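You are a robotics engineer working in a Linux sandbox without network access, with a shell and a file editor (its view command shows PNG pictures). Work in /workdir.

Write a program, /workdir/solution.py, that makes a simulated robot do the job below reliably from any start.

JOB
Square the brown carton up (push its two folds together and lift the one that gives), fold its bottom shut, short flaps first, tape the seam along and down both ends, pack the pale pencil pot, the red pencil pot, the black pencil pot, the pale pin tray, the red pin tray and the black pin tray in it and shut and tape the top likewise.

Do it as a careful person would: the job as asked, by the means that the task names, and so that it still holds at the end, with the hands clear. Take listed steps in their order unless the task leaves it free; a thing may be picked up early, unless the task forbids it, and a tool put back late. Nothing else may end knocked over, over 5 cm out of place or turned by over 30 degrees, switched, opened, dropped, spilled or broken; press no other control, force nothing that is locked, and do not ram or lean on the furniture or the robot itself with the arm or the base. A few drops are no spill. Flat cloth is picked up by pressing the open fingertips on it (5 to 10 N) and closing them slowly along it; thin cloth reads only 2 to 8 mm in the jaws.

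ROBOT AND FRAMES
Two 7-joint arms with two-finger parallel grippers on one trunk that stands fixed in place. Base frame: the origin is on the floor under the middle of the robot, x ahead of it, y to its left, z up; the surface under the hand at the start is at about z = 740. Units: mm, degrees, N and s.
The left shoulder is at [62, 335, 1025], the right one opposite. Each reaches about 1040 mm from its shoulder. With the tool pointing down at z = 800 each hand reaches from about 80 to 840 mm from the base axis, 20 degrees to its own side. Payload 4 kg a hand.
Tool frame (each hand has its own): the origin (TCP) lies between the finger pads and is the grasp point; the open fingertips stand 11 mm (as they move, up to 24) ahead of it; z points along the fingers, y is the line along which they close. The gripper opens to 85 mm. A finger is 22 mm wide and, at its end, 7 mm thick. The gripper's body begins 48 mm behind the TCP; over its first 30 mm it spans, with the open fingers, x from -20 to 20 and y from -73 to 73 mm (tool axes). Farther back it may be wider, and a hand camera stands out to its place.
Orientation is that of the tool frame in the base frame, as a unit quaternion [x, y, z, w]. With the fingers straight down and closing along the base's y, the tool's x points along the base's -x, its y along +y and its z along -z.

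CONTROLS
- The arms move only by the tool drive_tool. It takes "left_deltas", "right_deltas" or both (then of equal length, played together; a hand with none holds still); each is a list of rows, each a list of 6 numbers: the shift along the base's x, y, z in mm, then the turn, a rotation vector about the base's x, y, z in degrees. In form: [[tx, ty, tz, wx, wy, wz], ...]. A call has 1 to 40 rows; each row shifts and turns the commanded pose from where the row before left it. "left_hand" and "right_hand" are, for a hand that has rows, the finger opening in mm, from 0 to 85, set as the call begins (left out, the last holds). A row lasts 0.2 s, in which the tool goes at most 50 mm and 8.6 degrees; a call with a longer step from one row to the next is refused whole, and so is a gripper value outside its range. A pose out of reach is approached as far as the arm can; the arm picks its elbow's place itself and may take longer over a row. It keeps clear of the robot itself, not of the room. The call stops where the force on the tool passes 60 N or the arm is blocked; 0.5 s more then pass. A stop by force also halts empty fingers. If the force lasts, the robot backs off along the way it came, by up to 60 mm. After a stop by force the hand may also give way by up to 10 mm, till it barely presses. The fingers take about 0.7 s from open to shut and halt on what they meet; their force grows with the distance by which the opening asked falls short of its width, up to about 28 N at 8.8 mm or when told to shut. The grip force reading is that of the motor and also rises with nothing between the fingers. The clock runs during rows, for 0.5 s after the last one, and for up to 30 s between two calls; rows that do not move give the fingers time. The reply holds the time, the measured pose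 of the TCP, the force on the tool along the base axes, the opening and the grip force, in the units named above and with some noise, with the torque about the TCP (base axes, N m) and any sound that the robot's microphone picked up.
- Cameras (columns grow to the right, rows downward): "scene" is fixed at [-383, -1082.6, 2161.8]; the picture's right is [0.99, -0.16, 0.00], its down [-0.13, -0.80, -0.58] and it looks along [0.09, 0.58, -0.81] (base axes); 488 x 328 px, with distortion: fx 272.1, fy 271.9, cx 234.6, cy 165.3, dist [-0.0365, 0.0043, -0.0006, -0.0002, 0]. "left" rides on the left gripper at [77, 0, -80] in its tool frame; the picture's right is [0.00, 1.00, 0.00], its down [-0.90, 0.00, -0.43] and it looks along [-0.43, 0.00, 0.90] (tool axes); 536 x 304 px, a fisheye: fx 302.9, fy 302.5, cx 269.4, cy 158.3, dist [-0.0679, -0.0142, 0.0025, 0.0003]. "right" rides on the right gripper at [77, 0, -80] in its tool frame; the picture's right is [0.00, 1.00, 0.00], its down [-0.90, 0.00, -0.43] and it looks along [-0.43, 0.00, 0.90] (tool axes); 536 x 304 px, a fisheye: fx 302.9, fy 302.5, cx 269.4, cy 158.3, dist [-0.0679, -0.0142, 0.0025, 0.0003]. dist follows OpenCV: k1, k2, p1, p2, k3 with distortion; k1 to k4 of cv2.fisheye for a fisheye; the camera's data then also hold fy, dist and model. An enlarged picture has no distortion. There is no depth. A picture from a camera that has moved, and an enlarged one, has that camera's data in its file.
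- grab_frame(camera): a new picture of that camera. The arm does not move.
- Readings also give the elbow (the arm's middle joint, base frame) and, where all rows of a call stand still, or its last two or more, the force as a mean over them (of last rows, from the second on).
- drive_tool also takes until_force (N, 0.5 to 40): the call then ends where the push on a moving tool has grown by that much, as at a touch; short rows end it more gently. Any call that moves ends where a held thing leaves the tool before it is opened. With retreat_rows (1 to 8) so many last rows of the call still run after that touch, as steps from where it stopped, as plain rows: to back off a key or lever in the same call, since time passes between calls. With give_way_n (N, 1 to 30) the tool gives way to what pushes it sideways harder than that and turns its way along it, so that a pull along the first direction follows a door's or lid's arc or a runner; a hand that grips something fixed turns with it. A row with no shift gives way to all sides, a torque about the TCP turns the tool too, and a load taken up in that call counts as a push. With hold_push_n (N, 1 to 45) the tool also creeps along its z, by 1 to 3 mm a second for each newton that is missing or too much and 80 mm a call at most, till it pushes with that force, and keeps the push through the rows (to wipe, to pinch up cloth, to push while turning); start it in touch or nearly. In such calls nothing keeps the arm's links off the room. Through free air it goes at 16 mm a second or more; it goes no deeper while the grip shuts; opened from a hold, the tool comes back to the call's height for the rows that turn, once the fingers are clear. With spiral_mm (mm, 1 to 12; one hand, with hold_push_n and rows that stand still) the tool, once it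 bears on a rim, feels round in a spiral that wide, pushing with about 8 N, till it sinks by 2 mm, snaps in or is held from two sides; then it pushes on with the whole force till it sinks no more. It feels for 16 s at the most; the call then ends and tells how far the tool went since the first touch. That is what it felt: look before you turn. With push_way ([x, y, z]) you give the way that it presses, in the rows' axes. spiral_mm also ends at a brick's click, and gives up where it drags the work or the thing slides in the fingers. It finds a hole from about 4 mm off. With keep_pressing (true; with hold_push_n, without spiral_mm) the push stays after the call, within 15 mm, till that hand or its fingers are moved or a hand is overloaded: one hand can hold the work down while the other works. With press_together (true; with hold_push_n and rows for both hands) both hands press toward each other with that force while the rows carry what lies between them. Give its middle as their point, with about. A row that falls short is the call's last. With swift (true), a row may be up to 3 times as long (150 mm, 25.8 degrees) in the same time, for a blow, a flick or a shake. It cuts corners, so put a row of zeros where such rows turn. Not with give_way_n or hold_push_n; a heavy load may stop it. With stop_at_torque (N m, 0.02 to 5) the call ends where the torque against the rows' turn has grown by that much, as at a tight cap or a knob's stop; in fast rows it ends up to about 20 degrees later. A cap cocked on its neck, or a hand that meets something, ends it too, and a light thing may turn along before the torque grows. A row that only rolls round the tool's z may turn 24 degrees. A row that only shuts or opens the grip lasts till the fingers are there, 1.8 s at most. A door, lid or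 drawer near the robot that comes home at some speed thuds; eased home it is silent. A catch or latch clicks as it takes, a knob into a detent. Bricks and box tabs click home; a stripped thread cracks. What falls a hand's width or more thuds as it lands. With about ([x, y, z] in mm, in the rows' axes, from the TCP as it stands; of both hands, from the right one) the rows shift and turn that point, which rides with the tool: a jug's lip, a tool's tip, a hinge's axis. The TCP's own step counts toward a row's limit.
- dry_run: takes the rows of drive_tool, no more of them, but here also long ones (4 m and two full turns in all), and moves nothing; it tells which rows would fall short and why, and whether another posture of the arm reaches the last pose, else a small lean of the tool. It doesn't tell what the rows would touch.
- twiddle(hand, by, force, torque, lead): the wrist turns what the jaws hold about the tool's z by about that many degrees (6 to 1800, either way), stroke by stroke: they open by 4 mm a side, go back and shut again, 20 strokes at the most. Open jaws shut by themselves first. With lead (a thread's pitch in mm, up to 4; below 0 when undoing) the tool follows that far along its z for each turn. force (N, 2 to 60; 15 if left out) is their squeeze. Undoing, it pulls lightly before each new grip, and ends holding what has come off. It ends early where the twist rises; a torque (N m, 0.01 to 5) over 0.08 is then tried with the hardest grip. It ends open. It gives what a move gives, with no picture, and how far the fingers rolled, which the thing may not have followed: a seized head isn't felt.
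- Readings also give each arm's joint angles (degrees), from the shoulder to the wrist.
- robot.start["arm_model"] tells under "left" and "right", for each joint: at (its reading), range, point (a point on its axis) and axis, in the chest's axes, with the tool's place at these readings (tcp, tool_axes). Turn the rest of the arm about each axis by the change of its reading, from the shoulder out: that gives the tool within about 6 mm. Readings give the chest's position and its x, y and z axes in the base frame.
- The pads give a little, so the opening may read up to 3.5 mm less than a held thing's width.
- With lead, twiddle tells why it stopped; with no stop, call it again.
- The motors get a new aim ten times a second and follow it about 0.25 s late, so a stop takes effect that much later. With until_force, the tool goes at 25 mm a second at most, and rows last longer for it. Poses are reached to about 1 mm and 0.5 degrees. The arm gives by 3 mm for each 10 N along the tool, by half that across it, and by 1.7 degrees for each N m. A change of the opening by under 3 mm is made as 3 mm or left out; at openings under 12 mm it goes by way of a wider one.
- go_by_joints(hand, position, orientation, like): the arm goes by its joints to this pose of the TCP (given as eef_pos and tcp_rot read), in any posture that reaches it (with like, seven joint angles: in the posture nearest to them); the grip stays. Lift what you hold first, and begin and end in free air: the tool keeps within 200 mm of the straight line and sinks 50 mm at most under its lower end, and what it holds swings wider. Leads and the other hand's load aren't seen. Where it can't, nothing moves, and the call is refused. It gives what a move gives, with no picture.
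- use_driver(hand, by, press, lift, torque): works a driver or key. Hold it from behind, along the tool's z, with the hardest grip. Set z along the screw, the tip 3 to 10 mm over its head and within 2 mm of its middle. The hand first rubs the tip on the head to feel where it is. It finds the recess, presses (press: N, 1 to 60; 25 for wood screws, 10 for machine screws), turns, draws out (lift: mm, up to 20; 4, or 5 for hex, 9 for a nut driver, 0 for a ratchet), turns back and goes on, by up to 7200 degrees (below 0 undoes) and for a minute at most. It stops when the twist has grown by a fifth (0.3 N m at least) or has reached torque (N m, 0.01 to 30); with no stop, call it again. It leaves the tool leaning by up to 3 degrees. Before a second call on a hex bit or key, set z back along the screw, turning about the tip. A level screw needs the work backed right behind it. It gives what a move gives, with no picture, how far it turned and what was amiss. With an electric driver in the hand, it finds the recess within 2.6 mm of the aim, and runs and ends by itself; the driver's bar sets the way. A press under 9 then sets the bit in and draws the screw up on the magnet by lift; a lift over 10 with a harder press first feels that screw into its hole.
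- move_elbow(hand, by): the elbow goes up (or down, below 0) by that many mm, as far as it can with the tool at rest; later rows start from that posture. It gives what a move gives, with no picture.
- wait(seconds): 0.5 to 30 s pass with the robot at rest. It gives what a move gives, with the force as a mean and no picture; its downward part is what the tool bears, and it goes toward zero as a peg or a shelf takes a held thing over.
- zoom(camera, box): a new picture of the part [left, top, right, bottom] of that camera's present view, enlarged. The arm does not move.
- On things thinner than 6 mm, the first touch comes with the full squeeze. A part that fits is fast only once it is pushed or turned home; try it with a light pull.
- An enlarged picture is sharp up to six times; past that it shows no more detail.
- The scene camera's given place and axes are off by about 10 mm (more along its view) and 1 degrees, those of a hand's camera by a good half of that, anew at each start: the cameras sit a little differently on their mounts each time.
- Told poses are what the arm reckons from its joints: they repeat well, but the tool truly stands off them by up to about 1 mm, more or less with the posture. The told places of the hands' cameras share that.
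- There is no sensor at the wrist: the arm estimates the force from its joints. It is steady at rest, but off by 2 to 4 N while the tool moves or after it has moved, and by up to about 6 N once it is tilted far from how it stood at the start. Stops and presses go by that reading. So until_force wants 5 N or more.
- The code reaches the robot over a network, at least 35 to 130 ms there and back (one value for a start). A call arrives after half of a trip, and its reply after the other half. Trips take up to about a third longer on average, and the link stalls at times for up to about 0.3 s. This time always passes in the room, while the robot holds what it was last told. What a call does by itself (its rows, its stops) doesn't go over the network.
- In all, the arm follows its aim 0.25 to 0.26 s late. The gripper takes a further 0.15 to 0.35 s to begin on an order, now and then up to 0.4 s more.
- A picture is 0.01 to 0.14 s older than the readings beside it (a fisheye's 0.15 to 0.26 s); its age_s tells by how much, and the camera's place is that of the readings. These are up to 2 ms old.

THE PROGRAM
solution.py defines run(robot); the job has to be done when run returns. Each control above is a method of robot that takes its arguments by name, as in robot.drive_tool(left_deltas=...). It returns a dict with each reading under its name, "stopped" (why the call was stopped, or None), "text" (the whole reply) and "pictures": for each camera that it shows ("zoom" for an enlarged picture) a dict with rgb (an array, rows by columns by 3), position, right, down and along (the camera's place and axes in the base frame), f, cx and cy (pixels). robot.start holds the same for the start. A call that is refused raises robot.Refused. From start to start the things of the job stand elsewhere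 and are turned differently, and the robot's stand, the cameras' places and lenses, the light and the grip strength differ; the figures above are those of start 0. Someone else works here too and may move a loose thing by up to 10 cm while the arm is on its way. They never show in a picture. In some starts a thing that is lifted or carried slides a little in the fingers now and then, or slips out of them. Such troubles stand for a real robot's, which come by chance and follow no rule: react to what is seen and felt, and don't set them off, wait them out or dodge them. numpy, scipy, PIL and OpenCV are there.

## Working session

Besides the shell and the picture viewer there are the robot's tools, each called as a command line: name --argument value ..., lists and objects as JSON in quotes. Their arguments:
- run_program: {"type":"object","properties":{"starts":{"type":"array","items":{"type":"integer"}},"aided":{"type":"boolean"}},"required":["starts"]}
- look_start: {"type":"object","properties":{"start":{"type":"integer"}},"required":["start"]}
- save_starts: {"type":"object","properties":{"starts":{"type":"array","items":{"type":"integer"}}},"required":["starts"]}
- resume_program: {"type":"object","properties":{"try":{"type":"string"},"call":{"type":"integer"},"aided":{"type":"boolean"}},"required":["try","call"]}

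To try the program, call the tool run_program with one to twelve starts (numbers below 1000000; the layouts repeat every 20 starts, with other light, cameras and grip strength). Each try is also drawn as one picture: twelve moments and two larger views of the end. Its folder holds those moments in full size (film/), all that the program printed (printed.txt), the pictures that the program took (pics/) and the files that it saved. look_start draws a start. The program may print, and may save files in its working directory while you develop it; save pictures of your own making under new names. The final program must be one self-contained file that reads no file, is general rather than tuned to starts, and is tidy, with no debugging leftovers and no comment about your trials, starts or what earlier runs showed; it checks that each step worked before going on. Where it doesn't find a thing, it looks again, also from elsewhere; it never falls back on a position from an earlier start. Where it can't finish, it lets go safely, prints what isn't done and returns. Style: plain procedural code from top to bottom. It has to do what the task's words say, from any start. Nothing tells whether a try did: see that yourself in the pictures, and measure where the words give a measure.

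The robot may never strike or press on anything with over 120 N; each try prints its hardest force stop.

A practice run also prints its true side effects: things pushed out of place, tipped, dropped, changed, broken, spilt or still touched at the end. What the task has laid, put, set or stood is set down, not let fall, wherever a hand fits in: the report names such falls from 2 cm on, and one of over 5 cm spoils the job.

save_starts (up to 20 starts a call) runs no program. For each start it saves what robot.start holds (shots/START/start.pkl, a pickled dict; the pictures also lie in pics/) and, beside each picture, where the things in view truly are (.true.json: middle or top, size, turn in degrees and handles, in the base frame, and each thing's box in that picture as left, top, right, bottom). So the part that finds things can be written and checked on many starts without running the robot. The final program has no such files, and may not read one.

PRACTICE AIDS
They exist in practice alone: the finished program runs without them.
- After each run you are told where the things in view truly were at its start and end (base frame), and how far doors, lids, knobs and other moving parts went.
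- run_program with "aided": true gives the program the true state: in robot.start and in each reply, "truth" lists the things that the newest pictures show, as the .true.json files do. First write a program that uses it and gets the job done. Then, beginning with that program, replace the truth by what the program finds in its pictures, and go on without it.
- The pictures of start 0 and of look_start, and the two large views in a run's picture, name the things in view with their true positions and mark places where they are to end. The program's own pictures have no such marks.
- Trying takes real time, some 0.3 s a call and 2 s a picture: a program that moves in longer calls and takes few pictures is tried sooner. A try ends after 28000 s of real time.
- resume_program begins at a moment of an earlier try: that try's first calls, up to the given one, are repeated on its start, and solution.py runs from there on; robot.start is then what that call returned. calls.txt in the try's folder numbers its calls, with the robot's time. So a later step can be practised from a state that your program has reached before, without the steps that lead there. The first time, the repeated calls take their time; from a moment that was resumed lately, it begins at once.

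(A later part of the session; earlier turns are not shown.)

```bash
cd /workdir; sed -n 1,400p s/e_job.py
```

```text
# ---------------------------------------------------------------- looking

def shoot(hand):
    picture = now.robot.grab_frame(camera=hand)['pictures'][hand]
    return read_picture(hand, picture, {h: (pose_of(h), gap_of(h)) for h in HANDS})


def shoot_from(views):
    """A shot from each of the hands' poses."""
    travel(views, 85, give=120)
    shots = []
    for poses in zip(*views.values()):
        move({hand: [pose] for hand, pose in zip(views, poses)}, rest=1, give=np.inf)
        shots += [shoot(hand) for hand in views]
    return shots


def shoot_whole_table():
    views = {}
    for hand, middle in (('left', 120), ('right', -380)):
        out = -SIDE[hand]
        views[hand] = [view_pose((x, middle + out * y, z), (to_x, middle + out * to_y, TABLE), -heading(-out * roll)[0])
                       for x, y, z, to_x, to_y, roll in ((420, -60, 1170, 480, 40, 70), (470, 0, 1340, 490, 0, 0),
                                                         (440, 60, 1170, 480, -80, -80), (460, 0, 1170, 420, -70, 0))]
    return shoot_from(views)


def survey():
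    """Find the table and all the things on it, and calibrate the cameras on them."""
    shots = shoot_whole_table()
    regions = {'flat carton': ((470, -260, -90), 280, 45), 'tape gun': ((480, -550, 0), 280, 75),
               'leaflet': ((740, -240, -90), 280, 36)}
    regions.update({name: ((480, 140, 0), 400, 45 if size is POT else 90) for name, size in ITEMS.items()})
    now.places = {name: search(name, shots, np.array(region[0], float), *region[1:])[0] for name, region in regions.items()}
    calibrate(shots)
    found = {name: locate(name, shots, *region, trusted=False) for name, region in regions.items()}
    now.places = {name: place for name, (place, sure) in found.items()}
    calibrate(shots)
    now.table_edges = table_edges(shots)
    for name, (place, sure) in found.items():
        if sure < (0.4 if name == 'leaflet' else SURE):
            look_at(name)
    now.gun_home = now.gun_parking = now.places['tape gun']


def views_of(name, place, offsets):
    """Views of a thing; offsets are outward, away from the robot, and up. Each hand looks at the carton from
    its own side, while the nearer hand alone looks at a small thing, more from above."""
    u, v = heading(place[2] if name in SQUARED else -90)
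    hands = [HANDS[int(place[1] < -50)]] if name in LIES else HANDS
    middle = np.array([*place[:2], TABLE + 60])
    return {hand: [view_pose(middle + SIDE[hand] * (out - 190 * (name in LIES)) * u + away * v + up * UP, middle - 25 * v, -v)
                   for out, away, up in offsets] for hand in hands}


def glance(name, hands, tolerance=12):
    """Whether the hands, as they stand, see the thing still in its place. Its place is brought up to date."""
    expected, shots = now.places[name], [shoot(hand) for hand in hands]
    place, sure = locate(name, shots, expected, 130, 90 if name in ITEMS else 45)
    report(name, place, sure, shots)
    if sure >= SURE:
        now.places[name] = place
    return sure >= GLIMPSED and apart(place, expected) < tolerance


def check_still(name, hands):
    """A last look before the fingers touch the standing carton. Returns its top and its axes."""
    expected = now.places[name]
    if not glance(name, hands):
        raise Failed(f'the {name} is no longer where it was')
    moved = apart(now.places[name], expected) > 4
    now.places[name] = np.r_[(now.places[name] if moved else expected)[:3], expected[3:]]
    return top_of(name)


def look_for(guesses, offset=(210, -30, 400)):
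    """Find a thing afresh by the best of the guesses at its name and place, from further places if need be."""
    def rank(name, place, sure):
        """The taped carton looks much the same whichever way up it is, but for where the tape is."""
        return sure + (0.3 * taped_ends(name, place, now.shots).mean() if tumbled and place[4:].max() > 60 else 0)
    tumbled = len(set(SQUARED) & set(dict(guesses))) > 1
    for offsets, span in (([offset], 130), ([(130, -110, 520), (280, 40, 460)], 280), (None, 600)):
        views, found = offsets and views_of(*guesses[0], offsets), []
        for hand in set(HANDS) - set(views or HANDS):
            stand_by(hand)
        now.shots = shoot_from(views) if views else shoot_whole_table()
        for name, guess in guesses:
            found.append((name, *locate(name, now.shots, guess, span, 180 if name in LIES else 45)))
            report(*found[-1], now.shots)
            if name in LIES and found[-1][2] > 0.92:
                break
        if tumbled:
            best = max(found, key=lambda entry: entry[2])[:2]
            found += [(name, *locate(name, now.shots, in_room_of(best, name, guess), 20, 6)) for name, guess in guesses]
        name, place, sure = max(found, key=lambda entry: rank(*entry))
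        report(name, place, sure, [])
        if sure >= (0.4 if name == 'leaflet' else 0.72 if name != now.lost or not views else 0.82):
            now.places = others(*dict(guesses)) | {name: place}
            return name
    raise Failed(f'the {name} is not to be found')


def look_at(name):
    place = now.places[name]
    lies = [np.r_[place[:3], lie] for lie in [()] + LIES.get(name, [])]
    look_for([(name, guess) for guess in [place] + lies[len(place) == 3:] * (name in LIES)])


def come_near(name, plan, gap, **how):
    """Bring the hands to the start of the paths that plan gives, till the thing is seen to be still in place."""
    for _ in range(4):
        expected, paths = now.places[name], plan()
        travel(paths, gap, **how)
        if glance(name, list(paths)):
            return
        if now.places[name] is expected:
            look_at(name)
            if len(now.places[name]) != len(expected):
                raise Failed(f'the {name} has fallen over')
            if apart(now.places[name], expected) < 12:
                return travel(plan(), gap, **how)
    raise Failed(f'the {name} does not stay in one place')


# ---------------------------------------------------------------- the tape gun

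def take(name, hand, width, grip=None):
    """Shut the fingers, which should stop at that width."""
    opening = gap_of(hand)
    set_fingers(hand, 0)
    if not width[0] < gap_of(hand) < width[1]:
        set_fingers(hand, round(min(opening, 85)))
        raise Failed(f'the fingers missed the {name}')
    position, rotation = pose_of(hand)
    now.held, now.holder, now.grip, now.taken_at = name, hand, grip, (position, rotation)
    now.load = [(solid - position) @ rotation for solid in shape(name, now.places[name])]


def grip_gun(slant, onward=[]):
    grip = gun_grip(slant)

    def path():
        pose = on_lying_gun(now.places['tape gun'], grip)
        return [shifted(pose, 30 * UP - 80 * pose[1][:, 2]), shifted(pose, 40 * UP), pose]
    come_near('tape gun', lambda: {'right': path() + onward}, 45, like=GUN_POSTURE if slant else None)
    move({'right': path()[1:2]}, step=15, rest=1)
    if not glance('tape gun', ['right']):
        raise Failed('the tape gun is no longer under the hand')
    descend({'right': path()[1:]})
    take('tape gun', 'right', (16, 27), grip)


def release_gun(place):
    now.held, now.places['tape gun'] = None, place
    set_fingers('right', 45)
    move({'right': [shifted(now.aim['right'], 70 * UP)]}, step=20)


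def find_gun():
    expected = now.places['tape gun']
    if not glance('tape gun', ['right'], 50):
        look_at('tape gun')
        if len(now.places['tape gun']) != len(expected):
            raise Failed('the tape gun has fallen over')


def slide_gun(goal):
    """Slide the gun along the table, if it is not there yet."""
    for _ in range(3):
        if apart(now.places['tape gun'], goal) < 12:
            return
        grip_gun(0, [on_lying_gun(place, gun_grip(0)) for place in between(now.places['tape gun'], goal)])
        move({'right': [on_lying_gun(place, now.grip) for place in between(now.places['tape gun'], goal)]},
             step=12, swing=4, rest=1)
        release_gun(goal)
        find_gun()
    raise Failed('the tape gun does not go where it should')


def bring_gun(goal):
    """Get the gun to goal: slide it where the way is free, else carry it."""
    if sliding('tape gun', goal):
        slide_gun(handy_place())
        grip_gun(50)
        put_gun_down(goal)
    slide_gun(goal)


def lay_gun_flat():
    """Take the gun that stands on its edge to where there is room, and lay it on its plate."""
    goal = handy_place()
    come_near('tape gun', lambda: {'right': laying_path(now.places['tape gun'])[:2] + laying_path(goal)[1:]}, 85)
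    descend({'right': laying_path(now.places['tape gun'])[1:2]})
    take('tape gun', 'right', (40, 68))
    move({'right': [laying_path(place)[1] for place in between(now.places['tape gun'], goal)] + laying_path(goal)[2:-1]},
         step=12, swing=4, rest=1, give=15)
    now.held, now.places['tape gun'] = None, goal[:3]
    set_fingers('right', 85)
    move({'right': laying_path(goal)[-1:]}, step=8, give=15)


def pull_gun_near():
    shift = pulling_shift()
    come_near('tape gun', lambda: {'right': pulling_path(now.places['tape gun'], shift)}, 45)
    path = pulling_path(now.places['tape gun'], shift)
    descend({'right': path[1:2]}, 10)
    move({'right': path[2:]}, step=6, give=20)
    now.places['tape gun'] = np.r_[now.places['tape gun'][:2] + shift[:2], now.places['tape gun'][2:]]


def turn_gun_over():
    slide_gun(handy_place())
    roll = min((-180, 180), key=lambda roll: least_strain('right', overturning_path(now.places['tape gun'], roll)))
    come_near('tape gun', lambda: {'right': overturning_path(now.places['tape gun'], roll)}, 45)
    path = overturning_path(now.places['tape gun'], roll)
    descend({'right': path[1:2]})
    take('tape gun', 'right', (16, 27))
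    move({'right': path[2:-12]}, step=15, swing=7, give=15)
    move({'right': path[-12:]}, step=10, rest=1, give=15)
    release_gun(now.places['tape gun'][:3])


def recover_gun():
    """Get the gun to lie on its plate and within reach, if it has fallen otherwise."""
    for _ in range(5):
        place = now.places['tape gun']
        if len(place) == 3 and not gun_stretch(place):
            return
        stand_by('left')
        if gun_stretch(place):
            pull_gun_near()
        elif place[3] < 135:
            lay_gun_flat()
        else:
            turn_gun_over()
        look_at('tape gun')
    raise Failed('the tape gun does not come to lie on its plate within reach')


def park_gun():
    now.gun_parking = parking_place()
    slide_gun(now.gun_parking)


def check_grip():
    """See how the gun sits in the fingers, by the red hub of its roll."""
    (position, rotation), shot = pose_of('right'), shoot('right')

    def grip_at(change):
        return now.grip[0] + change[:3], spin(change[3:]) @ now.grip[1]

    def hub(change):
        grip = grip_at(change)
        return [position + (drum(*HUB[:2], 37.5, HUB[2:]) - grip[0]) @ grip[1] @ rotation.T]
    tape = shot.rgb[..., 1] - shot.rgb[..., 2]
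    shot.clear[:] = 1
    shot.rgb, level = np.dstack([tape] * 3), 0.4 * np.percentile(np.append(tape[shot.warm > 0.9], 0.5), 80)
    change, sure = fit(hub, np.zeros(6), np.array([10, 1, 8, 1.5, 10, 1.5]), [shot], (16, 9, 4, 2), lambda _: level - tape)
    report('grip', change, sure, [shot], hub(change))
    if sure < 0.5 or gap_of('right') < 16:
        raise Failed('the tape gun has turned in the fingers')
    now.grip = grip_at(change)


def carry_gun(path):
    way = way_with_gun(path)
    report('height', joints_of('right'), way[6][0][2], [])
    move({'right': way + path[:1]}, step=20, swing=7, rest=1)


def put_gun_down(place):
    carry_gun([shifted(on_lying_gun(place, now.grip), rise * UP) for rise in (80, 0)])
    check_grip()
    pose = on_lying_gun(place, now.grip)
    move({'right': [shifted(pose, -8 * UP)]}, step=5, rest=1, touch=7, give=15)
    release_gun(place)
    find_gun()


# ---------------------------------------------------------------- squaring and turning the carton

def drag_flat_carton(goal):
    """Slide the flat carton with two fingertips pressed on it."""
    def path(away):
        start = now.places['flat carton']
        return ([dragging_pose(start, away, height) for height in (200, 25)]
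                + [dragging_pose(place, away, 3) for place in between(start, goal)] + [dragging_pose(goal, away, 25)])
    planes = obstacles(others('flat carton'))
    away = cheapest(range(-85, 86, 17), lambda away: (away + 85) / 100 + stretch('right', path(away)),
                    lambda away: crowding(hand_skin(path(away), 85), planes, 15),
                    lambda away: least_strain('right', path(away)))[0]
    come_near('flat carton', lambda: {'right': path(away)}, 85)
    move({'right': path(away)[1:2]})
    move({'right': path(away)[2:]}, step=5, swing=2)
    now.places['flat carton'] = goal
    look_at('flat carton')


def square_up():
    """Push the folds together till the walls rise, bend them well past square, and let them come back."""
    def poses(angles, apart=0, rise=0):
        return {hand: [shifted(squaring_pose(hand, now.places['flat carton'], angle, apart), rise * UP) for angle in angles]
                for hand in HANDS}

    def approach():
        for _ in range(2):
            goal = squaring_place()
            if np.array_equal(goal, now.places['flat carton']):
                break
            drag_flat_carton(goal)
        return {hand: poses([2], 16, 150)[hand] + way for hand, way in poses([2, 80, 135]).items()}
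    if 'flat carton' not in now.places:
        return
    come_near('flat carton', approach, 50)
    move(poses([2], 16, 30), rest=1)
    if not glance('flat carton', HANDS):
        raise Failed('the flat carton is no longer between the hands')
    descend(poses([2], 16))
    now.outcomes = [('lying carton', squared_place(now.places['flat carton']))]
    move(poses([2]), step=3, give=15)
    move(poses(np.arange(4, 136, 2.5)), rest=4, give=15)
    move(poses(np.arange(132, 84, -2.5)), rest=1, give=15)
    move(poses([85], 40), step=8)
    if look_for(now.outcomes + [('flat carton', now.places['flat carton'])]) == 'flat carton':
        raise Failed('the carton has fallen flat again')


def attitudes(place):
    """The four ways up that the carton may be once its bottom is taped."""
    return [(name, carton_at(*place[:3], **{end: (90,) * 4})) for name, end in (
        ('lying carton', 'lower'), ('upright carton', 'lower'), ('lying carton', 'upper'), ('inverted carton', 'upper'))]


def squeeze():
    """The force with which the hands press on what is between them."""
    return (force_on('left') - force_on('right')) @ unit(now.aim['left'][0] - now.aim['right'][0]) / 2


def carry(goal_name, goal):
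    """Take the carton between both hands to goal."""
    def paths():
        ends = name, now.places[name], goal_name, goal
        return {hand: carrying_path(hand, *ends, styles[hand]) for hand in HANDS}

    def approach():
        planes = obstacles(others(name))
        styles.update({hand: carrying_style(hand, name, now.places[name], goal_name, goal, planes)[0] for hand in HANDS})
        return {hand: [shifted(path[0], 130 * UP)] + path for hand, path in paths().items()}
    name, styles = carton(), {}
    come_near(name, approach, SPREAD)
    descend({hand: path[:1] for hand, path in paths().items()})
    now.outcomes = attitudes(goal) if now.places[name][4:].max() > 60 else [(goal_name, goal), (name, now.places[name])]
    pressed, *legs, released = [{hand: [path[i]] for hand, path in paths().items()} for i in range(1, 12)]
    free = squeeze()
    move(pressed, step=6, rest=2, give=12)
    for leg in legs:
        report('carry', None, squeeze() - free, [])
        if squeeze() - free < 2.5:
            raise Failed('the carton is not fast between the hands')
        move(leg, step=5 if leg is legs[-1] else 18, swing=5, give=np.inf)
    move(released, step=6, give=12)
    if look_for(now.outcomes) != goal_name or apart(now.places[goal_name], goal) > 60:
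        raise Failed('the carton has not come along')


def stand_bottom_up():
    carry('inverted carton', work_place(carton(), 'inverted carton'))


def stand_upright():
    if carton() == 'lying carton' and now.places[carton()][4] > 45:
        stand_bottom_up()
    if carton() == 'inverted carton':
        now.packing_place = work_place(carton(), 'upright carton')
        carry('lying carton', resting_place(now.packing_place))
    carry('upright carton', now.packing_place)


# ---------------------------------------------------------------- the flaps

def with_flaps(name, *angles):
    return np.r_[now.places[name][:4], angles, now.places[name][8:]]


def look_at_flaps(name, *expected):
    """Find the carton afresh. Returns its upper flaps' angles: left, right, near and far."""
    look_for([(name, with_flaps(name, *(expected or now.places[name][4:8])))])
    now.places[name] = with_flaps(name, *flap_angles(name, now.shots))
    report(name, now.places[name], 0, [])
    return now.places[name][4:8]


def fold_flaps(name):
    """Fold the short flaps in and hold them, then fold the long flaps over them."""
    left, right, near, far = look_at_flaps(name)
    top, u, v = top_of(name)

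    def leaning(angle, camera_side):
```

```bash
cd /workdir; sed -n 400,740p s/e_job.py; cat s/dev.py
```

```text
    def leaning(angle, camera_side):
        return tool_axes(-UP * cos(angle) + u * sin(angle), camera_side)

    def short(hand, angle, stand_off=0, lean=-22):
        point, normal = flap_face(top + 26 * v, SIDE[hand] * u, True, angle,
                                  np.interp(angle, [55, 90], [64, 42 if hand == 'left' else 66]))
        point = point + normal * (1.5 + stand_off)
        if hand == 'left':
            return touching(point, normal, leaning(35, -u))
        return touching(point, normal, leaning(lean, v), 85, 1)

    def long(hand, angle, press=0):
        """A push on its face would shove the light carton along, so a long flap is taken down by its edge."""
        out = SIDE[hand] * v
        point, _ = flap_face(top + (-68 if hand == 'left' else 45) * u, out, False, angle,
                             FLAP - np.interp(angle, [10, 35, 70], [7, 2.5, 0]))
        point = point + (1.5 * abs(sin(angle)) - press) * UP + np.interp(angle, [0, 60, 90], [2, 3, 18]) * out
        return touching(point, UP, leaning(35, v)) if hand == 'left' else touching(point, UP, leaning(0, v), 85)

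    def fold_long(hand, start):
        over = shifted(long(hand, start), 28 * UP)
        move({hand: [raised(hand, now.aim[hand], over[0][2]), over]}, step=25)
        move({hand: [long(hand, start)]}, step=5, give=12)
        stopped = move({hand: [long(hand, angle) for angle in np.linspace(start, 90, 18)] + [long(hand, 90, 8)]},
                       step=8, rest=3, give=15, touch=35)
        report('fold', None, 0, [])
        if not stopped and force_on(hand)[2] < 3 or pose_of(hand)[0][2] > long(hand, 90)[0][2] + 6:
            raise Failed('a long flap has not come down')
    begin = min(left, right, 0)
    travel({hand: [shifted(short(hand, begin, 22), 70 * UP), short(hand, 95, lean=0), long(hand, 0), long(hand, 90)]
            for hand in HANDS}, 85)
    top, u, v = check_still(name, HANDS)
    set_fingers('left', 0)
    now.outcomes = [(name, with_flaps(name, *angles)) for angles in ((48, 48, near, far), (88, 88, 50, 50))]
    if max(near, far) < 30:
        descend({hand: [short(hand, begin, 22)] for hand in HANDS})
        move({hand: [short(hand, angle) for angle in np.linspace(begin - 5, 95, 16)] + [short(hand, 95, lean=0)]
              for hand in HANDS}, step=8, swing=4, give=12)
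    fold_long('left', near)
    fold_long('right', far)
    move({hand: [shifted(now.aim[hand], 90 * UP)] for hand in HANDS}, step=12)
    if look_at_flaps(name, 88, 88, 50, 50).min() < 25:
        raise Failed('the flaps have sprung open')
    now.places[name][4:6] = 88


def spread_long_flaps():
    """Bend both long flaps outward, so that a hand gets down between them."""
    name = 'upright carton'
    top, u, v = top_of(name)

    def inside(hand, angle):
        point, normal = flap_face(top, SIDE[hand] * v, False, angle, 66)
        return touching(point - 1.5 * normal, -normal, tool_axes(-UP * cos(30) - SIDE[hand] * u * sin(30), -v))
    travel({hand: [shifted(inside(hand, 22), 70 * UP), inside(hand, -42)] for hand in HANDS}, 0)
    top, u, v = check_still(name, HANDS)
    move({hand: [inside(hand, 22)] for hand in HANDS}, step=15)
    move({hand: [inside(hand, angle) for angle in np.linspace(15, -42, 12)] for hand in HANDS}, step=8, rest=2, give=12)
    move({hand: [inside(hand, -25), inside(hand, 0), shifted(inside(hand, 0), 60 * UP)] for hand in HANDS}, step=12)
    if look_at_flaps(name, 0, 0, -16, -16)[2:].max() > -5:
        raise Failed('a long flap has not stayed out')


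# ---------------------------------------------------------------- taping

def tape_is_on(name):
    """Whether the tape shows all along the seam and well down both ends."""
    look_for([(name, with_flaps(name, 90, 90, 90, 90))], (300, -30, 350))
    top, u, v = top_of(name)
    seam = np.any([tape_shows(shot, top + 2 * UP + between(-102 * u, 102 * u, 30), v) for shot in now.shots], axis=0)
    ends = taped_ends(name, now.places[name], now.shots)
    report('tape', np.array([seam.mean(), *ends]), 0, [])
    return seam.mean() > 0.9 and ends.min() > 0.75


def lay_tape(name):
    """One strip: up the right end, along the seam and down the left end, where it is torn off."""
    top, u, v = top_of(name)

    def on_wall(*where):
        return roller_on_wall(top, u, now.grip, *where)

    def on_top(*where):
        return roller_on_top(top, u, now.grip, *where)

    def roll(*poses, step=5):
        now.heard = ''
        move({'right': poses}, step=step, swing=4, rest=2, give=20)
        report('roll', None, now.heard.count('rip'), [])
        if gap_of('right') > 28:
            raise Failed('the tape gun has twisted in the fingers')

    def press(pose_at, normal):
        """Set the roller down with the force that lays tape. Returns the stand-off at which it has it."""
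        free, stand_off = force_on('right'), 0
        for count in range(6):
            roll(pose_at(stand_off), step=3)
            missing = 8 - (force_on('right') - free) @ normal
            if abs(missing) < 1.5 + 0.3 * count:
                return stand_off
            stand_off -= np.clip(missing, -5, 5) * (1 if missing > 6 else 0.6)
        raise Failed('the roller does not find the carton')

    if apart(now.places['tape gun'], now.gun_parking) > 30:
        slide_gun(handy_place())
    grip_gun(50)
    carry_gun(taping_path(name, now.places[name])[:2])
    command('move_elbow', hand='right', by=80)
    check_grip()
    straddle, steady = steadying_poses(name, now.places[name])
    travel({'left': [shifted(straddle, 90 * UP), straddle, shifted(straddle, 40 * UP), shifted(steady, 40 * UP), steady]}, 80)
    top, u, v = check_still(name, ['left'])
    now.outcomes = [(name, with_flaps(name, 90, 90, 90, 90))]
    move({'left': [shifted(straddle, -17 * UP)]}, step=7, give=25)

    move({'right': [on_wall(1, -LEG, 0, 20)]}, step=25)
    roll(on_wall(1, -LEG, 0, 7))
    stand_off = press(lambda s: on_wall(1, -LEG, 8, s), u)
    roll(on_wall(1, -6, 8, stand_off))
    roll(on_top(110, 120, 0, 6), on_top(104, 118, 0, 6), step=3)
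    stand_off = press(lambda s: on_top(104, 118, 8, s), UP)
    roll(on_top(0, 118, 8, stand_off))

    move({'left': [shifted(straddle, 40 * UP)]}, {'left': 85}, step=10)
    move({'left': [shifted(steady, 40 * UP), shifted(steady, 8 * UP)]}, {'left': 0}, step=20, give=25)
    move({'left': [shifted(steady, -17 * UP)]}, step=4, give=25)
    roll(*[on_top(0, pitch, 2, stand_off) for pitch in np.linspace(118, 40, 12)], step=45)
    command('move_elbow', hand='right', by=200)
    check_grip()
    roll(on_top(0, 40, 8, stand_off), on_top(-101, 38, 8, stand_off))
    command('move_elbow', hand='right', by=200)
    roll(on_wall(-1, 8, 0, 2), on_wall(-1, 0, 0, 2), step=3)
    stand_off = press(lambda s: on_wall(-1, -8, 8, s - 6), -u)
    roll(on_wall(-1, -LEG, 8, stand_off - 6))
    roll(on_wall(-1, -LEG, 0, 10), on_wall(-1, -LEG, 0, 95), step=8)

    move({'left': [shifted(steady, 40 * UP)]}, step=10, give=25)
    move({'left': [shifted(steady, 200 * UP + [0, 150, 0])]}, give=np.inf)
    move({'right': [on_wall(-1, 50, 0, 70)]}, step=25)
    carry_gun([on_top(170, 100, 0, 35)])
    put_gun_down(now.gun_parking)


def tape_seam(name):
    if not (now.outcomes and tape_is_on(name)):
        lay_tape(name)
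        if not tape_is_on(name):
            raise Failed('the tape does not cover the seam and both ends')
    if apart(now.places['tape gun'], now.gun_parking) > 30:
        bring_gun(now.gun_parking)


# ---------------------------------------------------------------- packing

def lower(hand, put):
    """Lower a pot or tray to its pose, feeling round for a way where it catches. Returns whether it stands."""
    for count, nudge in enumerate([(0, 0), (0, 0), (-6, 0), (6, 0), (0, -6), (0, 6), *product((-9, 9), (-6, 6))]):
        goal = shifted(put, put[1] @ [*nudge, 0])
        move({hand: [shifted(goal, UP * (now.aim[hand][0][2] - goal[0][2]))]}, step=5, give=10)
        move({hand: [shifted(goal, -4 * UP)]}, step=5, rest=1, touch=6, give=10)
        report('put', None, pose_of(hand)[0][2] - put[0][2], [])
        if pose_of(hand)[0][2] < put[0][2] + (26 if count else 8):
            return True
        move({hand: [shifted(now.aim[hand], 8 * UP)]}, step=5, give=10)
    return False


def shift_item(name):
    """Take a pot or tray by one of its walls and set it down in the carton, or on its way there."""
    choice = []

    def path():
        return item_path(name, *choice[1:])

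    def approach():
        choice[:] = packing_choice(name)
        stand_by(other(choice[0]))
        return {choice[0]: path()}
    come_near(name, approach, 24, height=1020)
    hand, _, goal = choice
    move({hand: [shifted(path()[1], 52 * UP)]}, step=20, rest=1)
    if not glance(name, [hand], 8):
        raise Failed(f'the {name} is no longer under the hand')
    if move({hand: path()[1:2]}, step=5, rest=1, touch=8):
        if name in now.fallen:
            now.places[name] = np.r_[now.places[name], UPSIDE_DOWN]
            return
        raise Failed('something is in the way of the fingers')
    take(name, hand, (2, 9))
    move({hand: path()[2:-1]}, step=30, rest=1)
    expected = now.places[carton()]
    if goal is None and glance(carton(), [hand], 16):
        now.places[carton()] = expected
    above, put = path()[-2:]
    move({hand: [above]})
    if not lower(hand, put):
        raise Failed(f'the {name} does not go down into its place')
    now.held, now.places = None, others(name) | ({} if goal is None else {name: goal})
    set_fingers(hand, 15)
    move({hand: [shifted(now.aim[hand], 25 * UP)]}, step=8)
    move({hand: [above]}, step=25)


def tip_item(name):
    """Give a pot or tray that has fallen over a quarter turn toward standing open side up."""
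    hand, goal, leans, flip = tipping_choice(name)
    stand_by(other(hand))
    come_near(name, lambda: {hand: tipping_path(name, goal, leans, flip)}, 72, height=1020)
    path = tipping_path(name, goal, leans, flip)
    descend({hand: path[1:2]})
    take(name, hand, (27, 56))
    move({hand: path[2:-1]}, step=25, swing=6)
    move({hand: [shifted(path[-1], -4 * UP)]}, step=5, rest=1, touch=6, give=10)
    now.held, place = None, tipped(goal, leans)
    set_fingers(hand, 72)
    move({hand: path[-2:-1]}, step=15)
    opening = turn(UP, place[2]) @ spin(place[3:]) @ UP
    if leans[0] != leans[1]:
        place = place[:3] if opening[2] > 0.5 else np.r_[place[:2], np.degrees(np.arctan2(*opening[1::-1])), ON_SIDE]
    now.places[name] = place
    look_at(name)


def pack(name):
    for _ in range(9):
        if len(now.places[name]) > 3:
            tip_item(name)
        else:
            shift_item(name)
        if name not in now.places:
            return
    raise Failed(f'the {name} does not get into the carton')


# ---------------------------------------------------------------- the job

def let_go():
    """Let go of what is held, which then has to be looked for."""
    now.lost, now.held, now.lost_at = now.held, None, pose_of(now.holder)[0]
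    set_fingers(now.holder, round(gap_of(now.holder) + 20))


def put_back():
    """Lower what is held, by feel, where it was taken from."""
    hand, name = now.holder, now.held
    position, rotation = now.taken_at if name in ITEMS else (now.taken_at[0], now.aim[hand][1])
    move({hand: [raised(hand, (position, rotation), 1090)]}, step=25, give=np.inf)
    if name in ITEMS:
        move({hand: [(position + 50 * UP, rotation)]}, step=25, give=np.inf)
    move({hand: [(position - 12 * UP, rotation)]}, step=5, touch=7, give=20)
    let_go()


def withdraw():
    """After a mishap: give way to whatever presses, set down what is held, and take the hands up and aside."""
    if now.held == 'tape gun' and now.aim['right'][0][2] < GUN_HEIGHT + 10:
        let_go()
    for hand in HANDS:
        push = force_on(hand) * [1, 1, 0]
        if np.linalg.norm(push) > 7:
            move({hand: [shifted(now.aim[hand], 20 * unit(push))]}, step=8, give=np.inf)
    for hand in HANDS:
        move({hand: [shifted(now.aim[hand], 40 * UP)]}, step=10, give=np.inf)
        move({hand: [raised(hand, now.aim[hand], 1090)]}, step=25, rest=1, give=np.inf)
        now.aim[hand] = pose_of(hand)
    if now.held:
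        stand_by(other(now.holder))
    if now.held == 'tape gun' and now.grip:
        with suppress(Failed):
            put_gun_down(now.gun_parking)
    if now.held:
        put_back()
    for hand in sorted(HANDS, key=lambda hand: SIDE[hand] * now.aim[hand][0][1] > 0):
        stand_by(hand)


def look_again():
    """Find the carton as it was, or as the step that went wrong may have left it, and what has been lost."""
    look_for([(carton(), now.places[carton()])] + now.outcomes)
    if now.lost:
        now.fallen.add(now.lost)
        place = now.places[now.lost]
        now.places[now.lost] = np.r_[(place[:2] + now.lost_at[:2]) / 2, place[2]]
        look_at(now.lost)
        now.lost = None
    recover_gun()


def attempt(what, step):
    """Do a step, over again where it goes wrong. Returns whether it is done."""
    now.outcomes = []
    for count in range(5):
        try:
            if count:
                withdraw()
                look_again()
            step()
            return True
        except (Failed, now.robot.Refused) as trouble:
            print(f'Trouble while trying to {what}: {trouble}')
    return False


def begin(robot):
    now.robot, now.last, now.held, now.lost, now.heard = robot, robot.start, None, None, ''
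    now.aim = {hand: pose_of(hand) for hand in HANDS}
    now.mount = {hand: np.zeros(6) for hand in HANDS}
    now.table_colour, now.fallen = {}, set()
    read_arms(robot.start)


STEPS = [('find the things', survey),
         ('make room for the carton', park_gun),
         ('square the carton up', square_up),
         ('stand it bottom up', stand_bottom_up),
         ('fold its bottom shut', lambda: fold_flaps('inverted carton')),
         ('tape its bottom', lambda: tape_seam('inverted carton')),
         ('stand it upright', stand_upright),
         ('open its top', spread_long_flaps),
         *[(f'pack the {name}', lambda name=name: pack(name)) for name in ITEMS],
         ('fold its top shut', lambda: fold_flaps('upright carton')),
         ('tape its top', lambda: tape_seam('upright carton')),
         ('put the tape gun back', lambda: bring_gun(now.gun_home))]


def run(robot):
    begin(robot)
    for done, (what, step) in enumerate(STEPS):
        if not attempt(what, step):
            print('Not done:', '; '.join(what for what, _ in STEPS[done:]))
            break
    with suppress(Failed, robot.Refused):
        withdraw()


import pickle, base64, traceback, time as _time, zlib
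np.set_printoptions(precision=1, suppress=True, linewidth=200)
def log(s): open('log.txt', 'a').write(s + '\n')
def truths():
    return {t['name'].replace('brown carton ', '').replace('brown carton', 'carton'): t for t in getattr(now, 'truth', [])}
def report(name, place, sure, shots, solids=None):
    T = truths(); s = ''
    if name in ITEMS or name == 'tape gun':
        t = T.get('red tape gun' if name == 'tape gun' else name)
        if t: per = 90 if 'pot' in name else 360 if 'gun' in name else 180; s = 'err %s' % np.r_[place[:2] - t['centre'][:2], (place[2] - t['yaw'] + per / 2) % per - per / 2]
    elif name in SQUARED:
        ws = [np.array(T[w]['centre']) for w in ('left wall', 'right wall') if w in T]
        if len(ws) == 2: s = 'err %s' % (carton_frame(name, place)[0] - (ws[0] + ws[1]) / 2)
        s += ' ' + ' '.join(f"{n.replace(' flap','').replace('bottom','B').replace('top','T').replace(' wall','W').replace(' ','')[0]}{n.split()[1][0]}={v['now']:.0f}" for n, v in sorted(T.items(), key=lambda e: e[0].split()[1:2]) if 'now' in v and n not in ('back wall', 'right wall'))
    elif name == 'grip' and 'red tape gun' in T:
        t = T['red tape gun']; p, R = pose_of('right'); g = now.grip[0] + place[:3], spin(place[3:]) @ now.grip[1]; Rg = R @ g[1].T; pg = p - Rg @ g[0]
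        s = 'true centre %s handle %s' % (Rg.T @ (t['centre'] - pg), Rg.T @ (t['handles'][0] - pg) - [-93.4, -17, 0])
    elif place is None: s = 'F %s %s' % (force_on('left'), force_on('right'))
    log('  %.0f %s %s %.2f %s' % (now.last['time'], name, '' if place is None else place.round().astype(int) if len(place) > 6 else place, sure, s))
    if shots:
        now.count += 1; ims = []
        for shot in shots:
            im = np.ascontiguousarray(shot.picture['rgb'][:, :, ::-1]); so = solids or shape(name, place)
            w, n = outline(so, shot)
            for q in project(shot, w @ np.vstack(so)): cv2.circle(im, tuple(q.round().astype(int).tolist()), 0, (0, 255, 255), -1)
            ims.append(im)
        cv2.imwrite('v%03d_%s.png' % (now.count, name.replace(' ', '_')), np.hstack(ims))
        pickle.dump((name, place, [(s.hand, s.picture, s.hands) for s in shots], now.mount, now.table_colour, now.truth), open('v%03d.pkl' % now.count, 'wb'))
def shoot(hand):
    r = now.robot.grab_frame(camera=hand)
    if now.truth_time != now.last['time']: now.truth, now.truth_time = [], now.last['time']
    now.truth = now.truth + r.get('truth', [])
    hands = {h: (pose_of(h), gap_of(h)) for h in HANDS}
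    shot = read_picture(hand, r['pictures'][hand], hands)
    return shot
KEEP = ('fallen', 'mount', 'table_colour', 'places', 'table_edges', 'gun_home', 'gun_parking', 'held', 'holder', 'taken_at', 'grip', 'load', 'packing_place', 'lie')
def run(robot):
    begin(robot); now.scene = SNAP and robot.grab_frame(camera="scene")["pictures"]["scene"]; now.count = 0; now.truth = []; now.truth_time = -1
    if STATE: now.__dict__.update(pickle.loads(zlib.decompress(base64.b64decode(STATE))))
    exec(PATCH)
    for i, (what, step) in list(enumerate(STEPS))[FIRST:LAST]:
        t0 = _time.process_time(); log('%d %s t %.1f' % (i, what, now.last['time']))
        try:
            if not attempt(what, step): _print('GAVE UP at', i, what); return
        except Exception:
            mishap(_sys.exc_info()[1], True); return
        open('state%02d.txt' % (i + 1), 'w').write('%s\n%s' % (now.last['time'], base64.b64encode(zlib.compress(pickle.dumps({k: getattr(now, k) for k in KEEP if hasattr(now, k)}))).decode()))
    if LAST > 17: withdraw(); _print('DONE', now.last['time'])
import sys as _sys
class Enough(Exception): pass
def mishap(trouble, last=False):
    tb = traceback.extract_tb(_sys.exc_info()[2]); now.mishaps = getattr(now, 'mishaps', 0) + 1
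    s = ' '.join(['%.0f' % now.last['time'], '>'.join('%s:%d' % (f.name, f.lineno) for f in tb[1:] if f.name not in ('attempt', '<lambda>')), str(trouble)[:110], *[l[:150] for l in now.last['text'].split('\n') if 'reach' in l or 'heard' in l]])
    _print(s); log('!! ' + s)
    if now.mishaps >= MISHAPS and not last: raise Enough()
_print = print
def print(*a): mishap(_sys.exc_info()[1])
JOINTS = True
_command = command
def command(control, **arguments):
    try: stopped = _command(control, **arguments)
    except now.robot.Refused as e:
        open('trace.txt', 'a').write('%.1f REFUSED %s %s %s\n' % (now.last['time'], arguments.get('hand'), np.round(arguments.get('like', 0)), str(e)[:60])); raise
    f = _sys._getframe(1)
    while f.f_code.co_name in ('move', 'set_fingers', 'roll', 'command', 'travel', 'descend', 'press', 'change_posture', '<genexpr>'): f = f.f_back
    T = {t['name'].replace('brown carton ', '').replace('brown carton', 'carton'): t for t in now.last.get('truth', [])}
    s = '%.1f %s:%d' % (now.last['time'], f.f_code.co_name, f.f_lineno - f.f_code.co_firstlineno)
    for h in HANDS:
        if h + '_deltas' in arguments or arguments.get('hand') == h or stopped: s += ' %s%s F%s g%.0f' % (h[0].upper(), pose_of(h)[0].round().astype(int), force_on(h).round().astype(int), gap_of(h)) + (' J%s E%s' % (np.round(now.last[h + '_joint angles']).astype(int), np.round(now.last[h + '_elbow']).astype(int)) if JOINTS else '')
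    s += ' |' + ' '.join(f"{n.split()[0][0]}{n.split()[1][0]}={v['now']:.0f}" for n, v in sorted(T.items(), key=lambda e: e[0].split()[1:2]) if 'now' in v and n not in ('back wall', 'right wall'))
    for n in ('carton', now.held and now.held.replace('tape gun', 'red tape gun')):
        if n in T: s += ' %s y%.0f t%.0f' % (np.round(T[n]['centre']).astype(int), T[n]['yaw'], T[n]['tilt'])
    s += ''.join(' ' + l for l in now.last['text'].split('\n') if l.startswith('heard')) + (' STOP ' + stopped[:60] if stopped else '')
    open('trace.txt', 'a').write(' '.join(s.split()) + '\n')
    if f.f_code.co_name in SNAP:
        X = next((np.r_[p[:2], 860] for n, p in now.places.items() if 'carton' in n)); p = now.scene
        d = X - p['position']; x, y, z = d @ p['right'], d @ p['down'], d @ p['along']; u, v = p['cx'] + p['f'] * x / z, p['cy'] + p['f'] * y / z; h = 260 * p['f'] / np.linalg.norm(d)
        r = now.robot.zoom(camera='scene', box=[int(u - h), int(v - h), int(u + h), int(v + h)])
        cv2.imwrite('z%06.1f.png' % now.last['time'], r['pictures']['zoom']['rgb'][:, :, ::-1])
    return stopped
```

```bash
cd /workdir; cat w/t13.py; cat w/tr.sh; cat w/ld.py; cat w/mk.py; python3 w/t13.py 2>&1 | tail -60
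```

```text
from ld import *
import re
rows=[]
for d in sorted(glob.glob('/workdir/runs/0[78][481]_start*')):
    L=open(d+'/trace.txt').read().splitlines(); run=d.split('/')[-1]
    for k in (5,15):
        try:
            t0,s=open(f'{d}/state{k:02d}.txt').read().split('\n')
        except: continue
        now.__dict__.update(pickle.loads(zlib.decompress(base64.b64decode(s))))
        try: t1=float(open(f'{d}/state{k+1:02d}.txt').readline())
        except: t1=1e9
        p=now.places[carton()]; best=(999,)
        for l in L:
            t=float(l.split()[0])
            m=re.search(r'R\[[^]]*\] F\[[^]]*\] g\d+ J\[([^]]*)\] E\[([^]]*)\]',l)
            if float(t0)<t<t1 and 'lay_tape' in l and m:
                J=np.array(m.group(1).split(),float); pts=forward('right',J[None])[2][0]; seg=between(pts[3],pts[5],20)
                dist=np.linalg.norm(seg[:,:2]-MAST,axis=1); 
                if dist.min()<best[0]: best=(dist.min(),l.split()[1],pts[3].round(),pts[5].round(),J)
        u,v=heading(p[2]); w=p[:2]-(460*u+190*v)[:2]
        rows.append((best[0],run,k,p[:3].round(),w.round(),*best[1:]))
rows.sort(key=lambda r:r[0])
for r in rows[:26]: print('%.0f'%r[0],*r[1:])
#!/bin/bash
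# tr.sh from to [j|f|jf]
f=$(ls -d /workdir/runs/* | tail -1); [ -n "$RUN" ] && f=$(ls -d /workdir/runs/$RUN)
awk -v a=${1:-0} -v b=${2:-99999} '$1>=a && $1<=b' $f/trace.txt | { [[ $3 == *j* ]] && cat || sed 's/ J\[[^]]*\] E\[[^]]*\]//g'; } | { [[ $3 == *f* ]] && cat || sed -E 's/[a-z][bt]=[-0-9]+ ?//g'; } | sed 's/\[ /[/g' | cut -c1-260
import pickle,sys,glob
src=''.join(open(f'/workdir/s/{f}.py').read() for f in ('a_head','b_move','c_see','d_plan','e_job'))
exec(compile(src,'s','exec'))
np.set_printoptions(precision=2,suppress=True,linewidth=200)
now.held=now.lost=None
def load(p):
    name,place,sh,now.mount,now.table_colour,now.truth=pickle.load(open(glob.glob('/workdir/runs/'+p+'.pkl')[0],'rb'))
    return name,place,[read_picture(*s) for s in sh]
import zlib,base64,time
read_arms(pickle.load(open('/workdir/shots/3/start.pkl','rb')))
def state(run,k):
    t,s=open(glob.glob(f'/workdir/runs/{run}*/state{k:02d}.txt')[0]).read().split('\n'); now.__dict__.update(pickle.loads(zlib.decompress(base64.b64decode(s))))
import sys,glob,re,os
# [SNAP=fn,fn] mk.py LAST            : from the start up to step LAST
# mk.py LAST RUN FIRST  : resume from the state that RUN saved before step FIRST
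src=''.join(open(f'/workdir/s/{f}.py').read() for f in ('a_head','b_move','c_see','d_plan','e_job','dev'))
last=int(sys.argv[1]); state='';first=0
if len(sys.argv)>2:
    d=glob.glob(f'/workdir/runs/{sys.argv[2]}*')[0]; first=int(sys.argv[3]); t,state=open(f'{d}/state{first:02d}.txt').read().split('\n')
    print(d,'time',t); L=open(d+'/calls.txt').read().splitlines()
    print('\n'.join(l[:110] for l in L if re.search(r'\b%s\b'%re.escape(t),l[:40])))
snap=[s for s in os.environ.get('SNAP','').split(',') if s]
open('/workdir/solution.py','w').write(src+f'\nSTATE={state!r}\nFIRST={os.environ.get("FIRST",first)}\nLAST={last}\nSNAP={snap!r}\nMISHAPS={os.environ.get("MISHAPS",4)}\nPATCH={os.environ.get("PATCH","")!r}\n')
compile(open('/workdir/solution.py').read(),'s','exec')
63 071_start11 5 [ 418. -336.  -83.] [171.  96.] lay_tape:54 [ -61.   71. 1072.] [ 179.  -55. 1232.] [109.  83. 136. 124. 133. -61.  55.]
63 071_start12 5 [ 416. -339.  -82.] [164.  90.] lay_tape:54 [ -61.   71. 1065.] [ 174.  -58. 1229.] [109.  84. 137. 125. 131. -61.  57.]
63 071_start14 5 [ 415. -334.  -83.] [171. 100.] lay_tape:54 [ -61.   71. 1064.] [ 178.  -52. 1228.] [109.  84. 136. 124. 133. -62.  55.]
64 081_start52 15 [ 448. -338.  -79.] [177.  79.] lay_tape:51 [ -63.   73. 1027.] [ 195.  -59. 1151.] [ 109.   89.  124.  131.  -60.   53. -124.]
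65 071_start3 5 [ 441. -347.  -91.] [255. 115.] lay_tape:61 [ -52.   64. 1121.] [ 234.   70. 1250.] [108.  76. 119.  99. 135. -73.  12.]
65 081_start58 15 [ 489. -338.  -80.] [223.  82.] lay_tape:52 [ -46.   66. 1121.] [ 236.  -69. 1152.] [ 107.   76.  111.  129.  -56.   38. -129.]
68 071_start9 5 [ 458. -276.  -73.] [142. 108.] lay_tape:56 [-67.  68. 970.] [ 134.   68. 1212.] [110.  97. 142. 108. 124. -81.  48.]
94 081_start53 15 [ 481. -175.  -60.] [ 87. 129.] lay_tape:54 [  -1.  -94. 1368.] [  89.   91. 1130.] [ 106.   35.   29.  110. -123.  -60.  -69.]
107 071_start11 15 [ 443. -319.  -80.] [178. 102.] lay_tape:56 [  14.  -77. 1358.] [ 178.   65. 1131.] [102.  37.  42. 112.  46.  60. 114.]
108 078_start33 15 [ 474. -184.  -62.] [ 89. 131.] lay_tape:56 [  23.  -89. 1368.] [  88.  101. 1126.] [ 100.   35.   20.  108. -122.  -64.  -73.]
114 071_start13 15 [ 489. -176.  -60.] [ 96. 129.] lay_tape:58 [  33.  -95. 1373.] [  82.   95. 1127.] [ 98.  34.  16. 109.  62.  65. 103.]
116 071_start9 15 [ 434. -223.  -71.] [102. 148.] lay_tape:53 [ -39. -125. 1379.] [ 147.   -1. 1158.] [118.  32.  60. 124.  48.  46. 117.]
121 074_start9 15 [ 429. -224.  -72.] [103. 152.] lay_tape:58 [  47.  -70. 1356.] [  91.  105. 1098.] [  94.   38.   12.  108. -125.  -69.  -82.]
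123 081_start49 15 [ 459. -220.  -70.] [122. 147.] lay_tape:58 [  43.  -70. 1355.] [ 120.   98. 1100.] [  95.   38.   19.  109. -123.  -62.  -80.]
124 071_start14 15 [ 429. -315.  -80.] [163. 105.] lay_tape:56 [  28.  -88. 1368.] [ 154.   71. 1127.] [ 99.  35.  32. 112.  49.  66. 109.]
125 078_start37 15 [ 474. -243.  -60.] [79. 60.] lay_tape:56 [  40. -126. 1392.] [  76.   37. 1125.] [  97.   29.   13.  120. -115.  -66.  -82.]
128 078_start25 15 [ 428. -236.  -70.] [ 94. 133.] lay_tape:56 [  53.  -94. 1373.] [  89.  108. 1134.] [  93.   34.   10.  106. -125.  -75.  -78.]
132 081_start45 15 [ 418. -239.  -71.] [ 90. 135.] lay_tape:56 [  65.  -94. 1373.] [  80.  112. 1136.] [  90.   34.    4.  105. -125.  -78.  -80.]
145 071_start13 5 [ 418. -336.  -84.] [178. 100.] lay_tape:56 [  20. -139. 1398.] [ 162.   65. 1205.] [104.  27.  40. 108.  47.  74. 120.]
145 074_start17 15 [ 485. -258.  -60.] [93. 49.] lay_tape:56 [  59. -138. 1399.] [  93.   23. 1131.] [  92.   27.   10.  122. -114.  -64.  -82.]
156 078_start26 15 [ 468. -283.  -71.] [141.  93.] lay_tape:56 [  66. -106. 1381.] [ 134.   68. 1128.] [  90.   32.   15.  113. -122.  -68.  -77.]
156 081_start50 15 [ 465. -279.  -71.] [133.  92.] lay_tape:56 [  69. -106. 1381.] [ 126.   69. 1126.] [  89.   32.   12.  113. -120.  -69.  -78.]
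156 074_start10 15 [ 458. -279.  -71.] [127.  93.] lay_tape:56 [  73. -113. 1385.] [ 118.   69. 1132.] [  88.   31.    9.  113. -120.  -71.  -80.]
158 078_start36 15 [ 464. -277.  -70.] [127.  89.] lay_tape:56 [  73. -119. 1389.] [ 117.   58. 1133.] [  88.   30.    9.  115. -119.  -69.  -81.]
165 078_start27 15 [ 456. -281.  -72.] [130.  96.] lay_tape:56 [  81. -113. 1385.] [ 127.   67. 1132.] [  86.   31.    8.  113. -120.  -72.  -81.]
165 074_start6 15 [ 484. -281.  -70.] [149.  87.] lay_tape:58 [  78.  -94. 1373.] [ 145.   40. 1096.] [  87.   34.   14.  119. -115.  -60.  -87.]
```

```bash
cd /workdir; grep -n '!!' runs/081_start53/log.txt runs/081_start49/log.txt runs/081_start41/log.txt runs/081_start42/log.txt | cut -c1-330
```

```text
runs/081_start53/log.txt:165:!! 1102 tape_seam:1718>lay_tape:1702>roll:1660>move:297 stopped in row 26 (right hand): the arm was blocked (forearm on the robot's body); the commanded pose is now t heard: rip, rip, rip
runs/081_start53/log.txt:166:!! 1104 withdraw:1835>move:297 stopped in row 5 (right hand): the arm was blocked (forearm on the robot's body); the commanded pose is now th
runs/081_start53/log.txt:168:!! 1131 withdraw:1844>put_back:1822>move:305 the right hand did not get where it should right hand out of reach, approached as far as the arm can: row 2 (row 2: joint 4 at its end (1 is at the shoulder); short by 7.0 mm and 0.0 degrees)
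runs/081_start53/log.txt:170:!! 1143 withdraw:1844>put_back:1822>move:305 the right hand did not get where it should right hand out of reach, approached as far as the arm can: row 2 (row 2: joint 4 at its end (1 is at the shoulder); short by 7.0 mm and 0.0 degrees)
runs/081_start53/log.txt:172:!! 1156 withdraw:1844>put_back:1822>move:305 the right hand did not get where it should right hand out of reach, approached as far as the arm can: row 2 (row 2: joint 4 at its end (1 is at the shoulder); short by 7.0 mm and 0.0 degrees)
runs/081_start49/log.txt:146:!! 955 fold_flaps:1611>fold_long:1600 a long flap has not come down
runs/081_start49/log.txt:192:!! 1204 bring_gun:1360>put_gun_down:1447>carry_gun:1443>move:305 the right hand did not get where it should right hand out of reach, approached as far as the arm can: row 21 (row 21: joint 4 at its end (1 is at the shoulder); short by 7.0 mm and 0.0 degrees)
runs/081_start49/log.txt:201:!! 1291 bring_gun:1360>put_gun_down:1447>carry_gun:1443>move:305 the right hand did not get where it should right hand out of reach, approached as far as the arm can: row 21 (row 21: joint 4 at its end (1 is at the shoulder); short by 6.0 mm and 0.0 degrees)
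runs/081_start49/log.txt:210:!! 1380 bring_gun:1360>put_gun_down:1447>carry_gun:1443>move:305 the right hand did not get where it should right hand out of reach, approached as far as the arm can: row 21 (row 21: joint 4 at its end (1 is at the shoulder); short by 7.0 mm and 0.0 degrees)
runs/081_start49/log.txt:219:!! 1464 bring_gun:1360>put_gun_down:1447>carry_gun:1443>move:305 the right hand did not get where it should right hand out of reach, approached as far as the arm can: row 21 (row 21: joint 4 at its end (1 is at the shoulder); short by 6.0 mm and 0.0 degrees)
runs/081_start49/log.txt:228:!! 1549 bring_gun:1360>put_gun_down:1447>carry_gun:1443>move:305 the right hand did not get where it should right hand out of reach, approached as far as the arm can: row 22 (row 22: joint 4 at its end (1 is at the shoulder); short by 19.0 mm and 0.0 degrees
runs/081_start41/log.txt:163:!! 1043 tape_seam:1718>lay_tape:1713>put_gun_down:1447>carry_gun:1443>move:305 the right hand did not get where it should
runs/081_start42/log.txt:117:!! 753 pack:1801>shift_item:1760 something is in the way of the fingers
runs/081_start42/log.txt:144:!! 977 fold_flaps:1611>fold_long:1600 a long flap has not come down
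```

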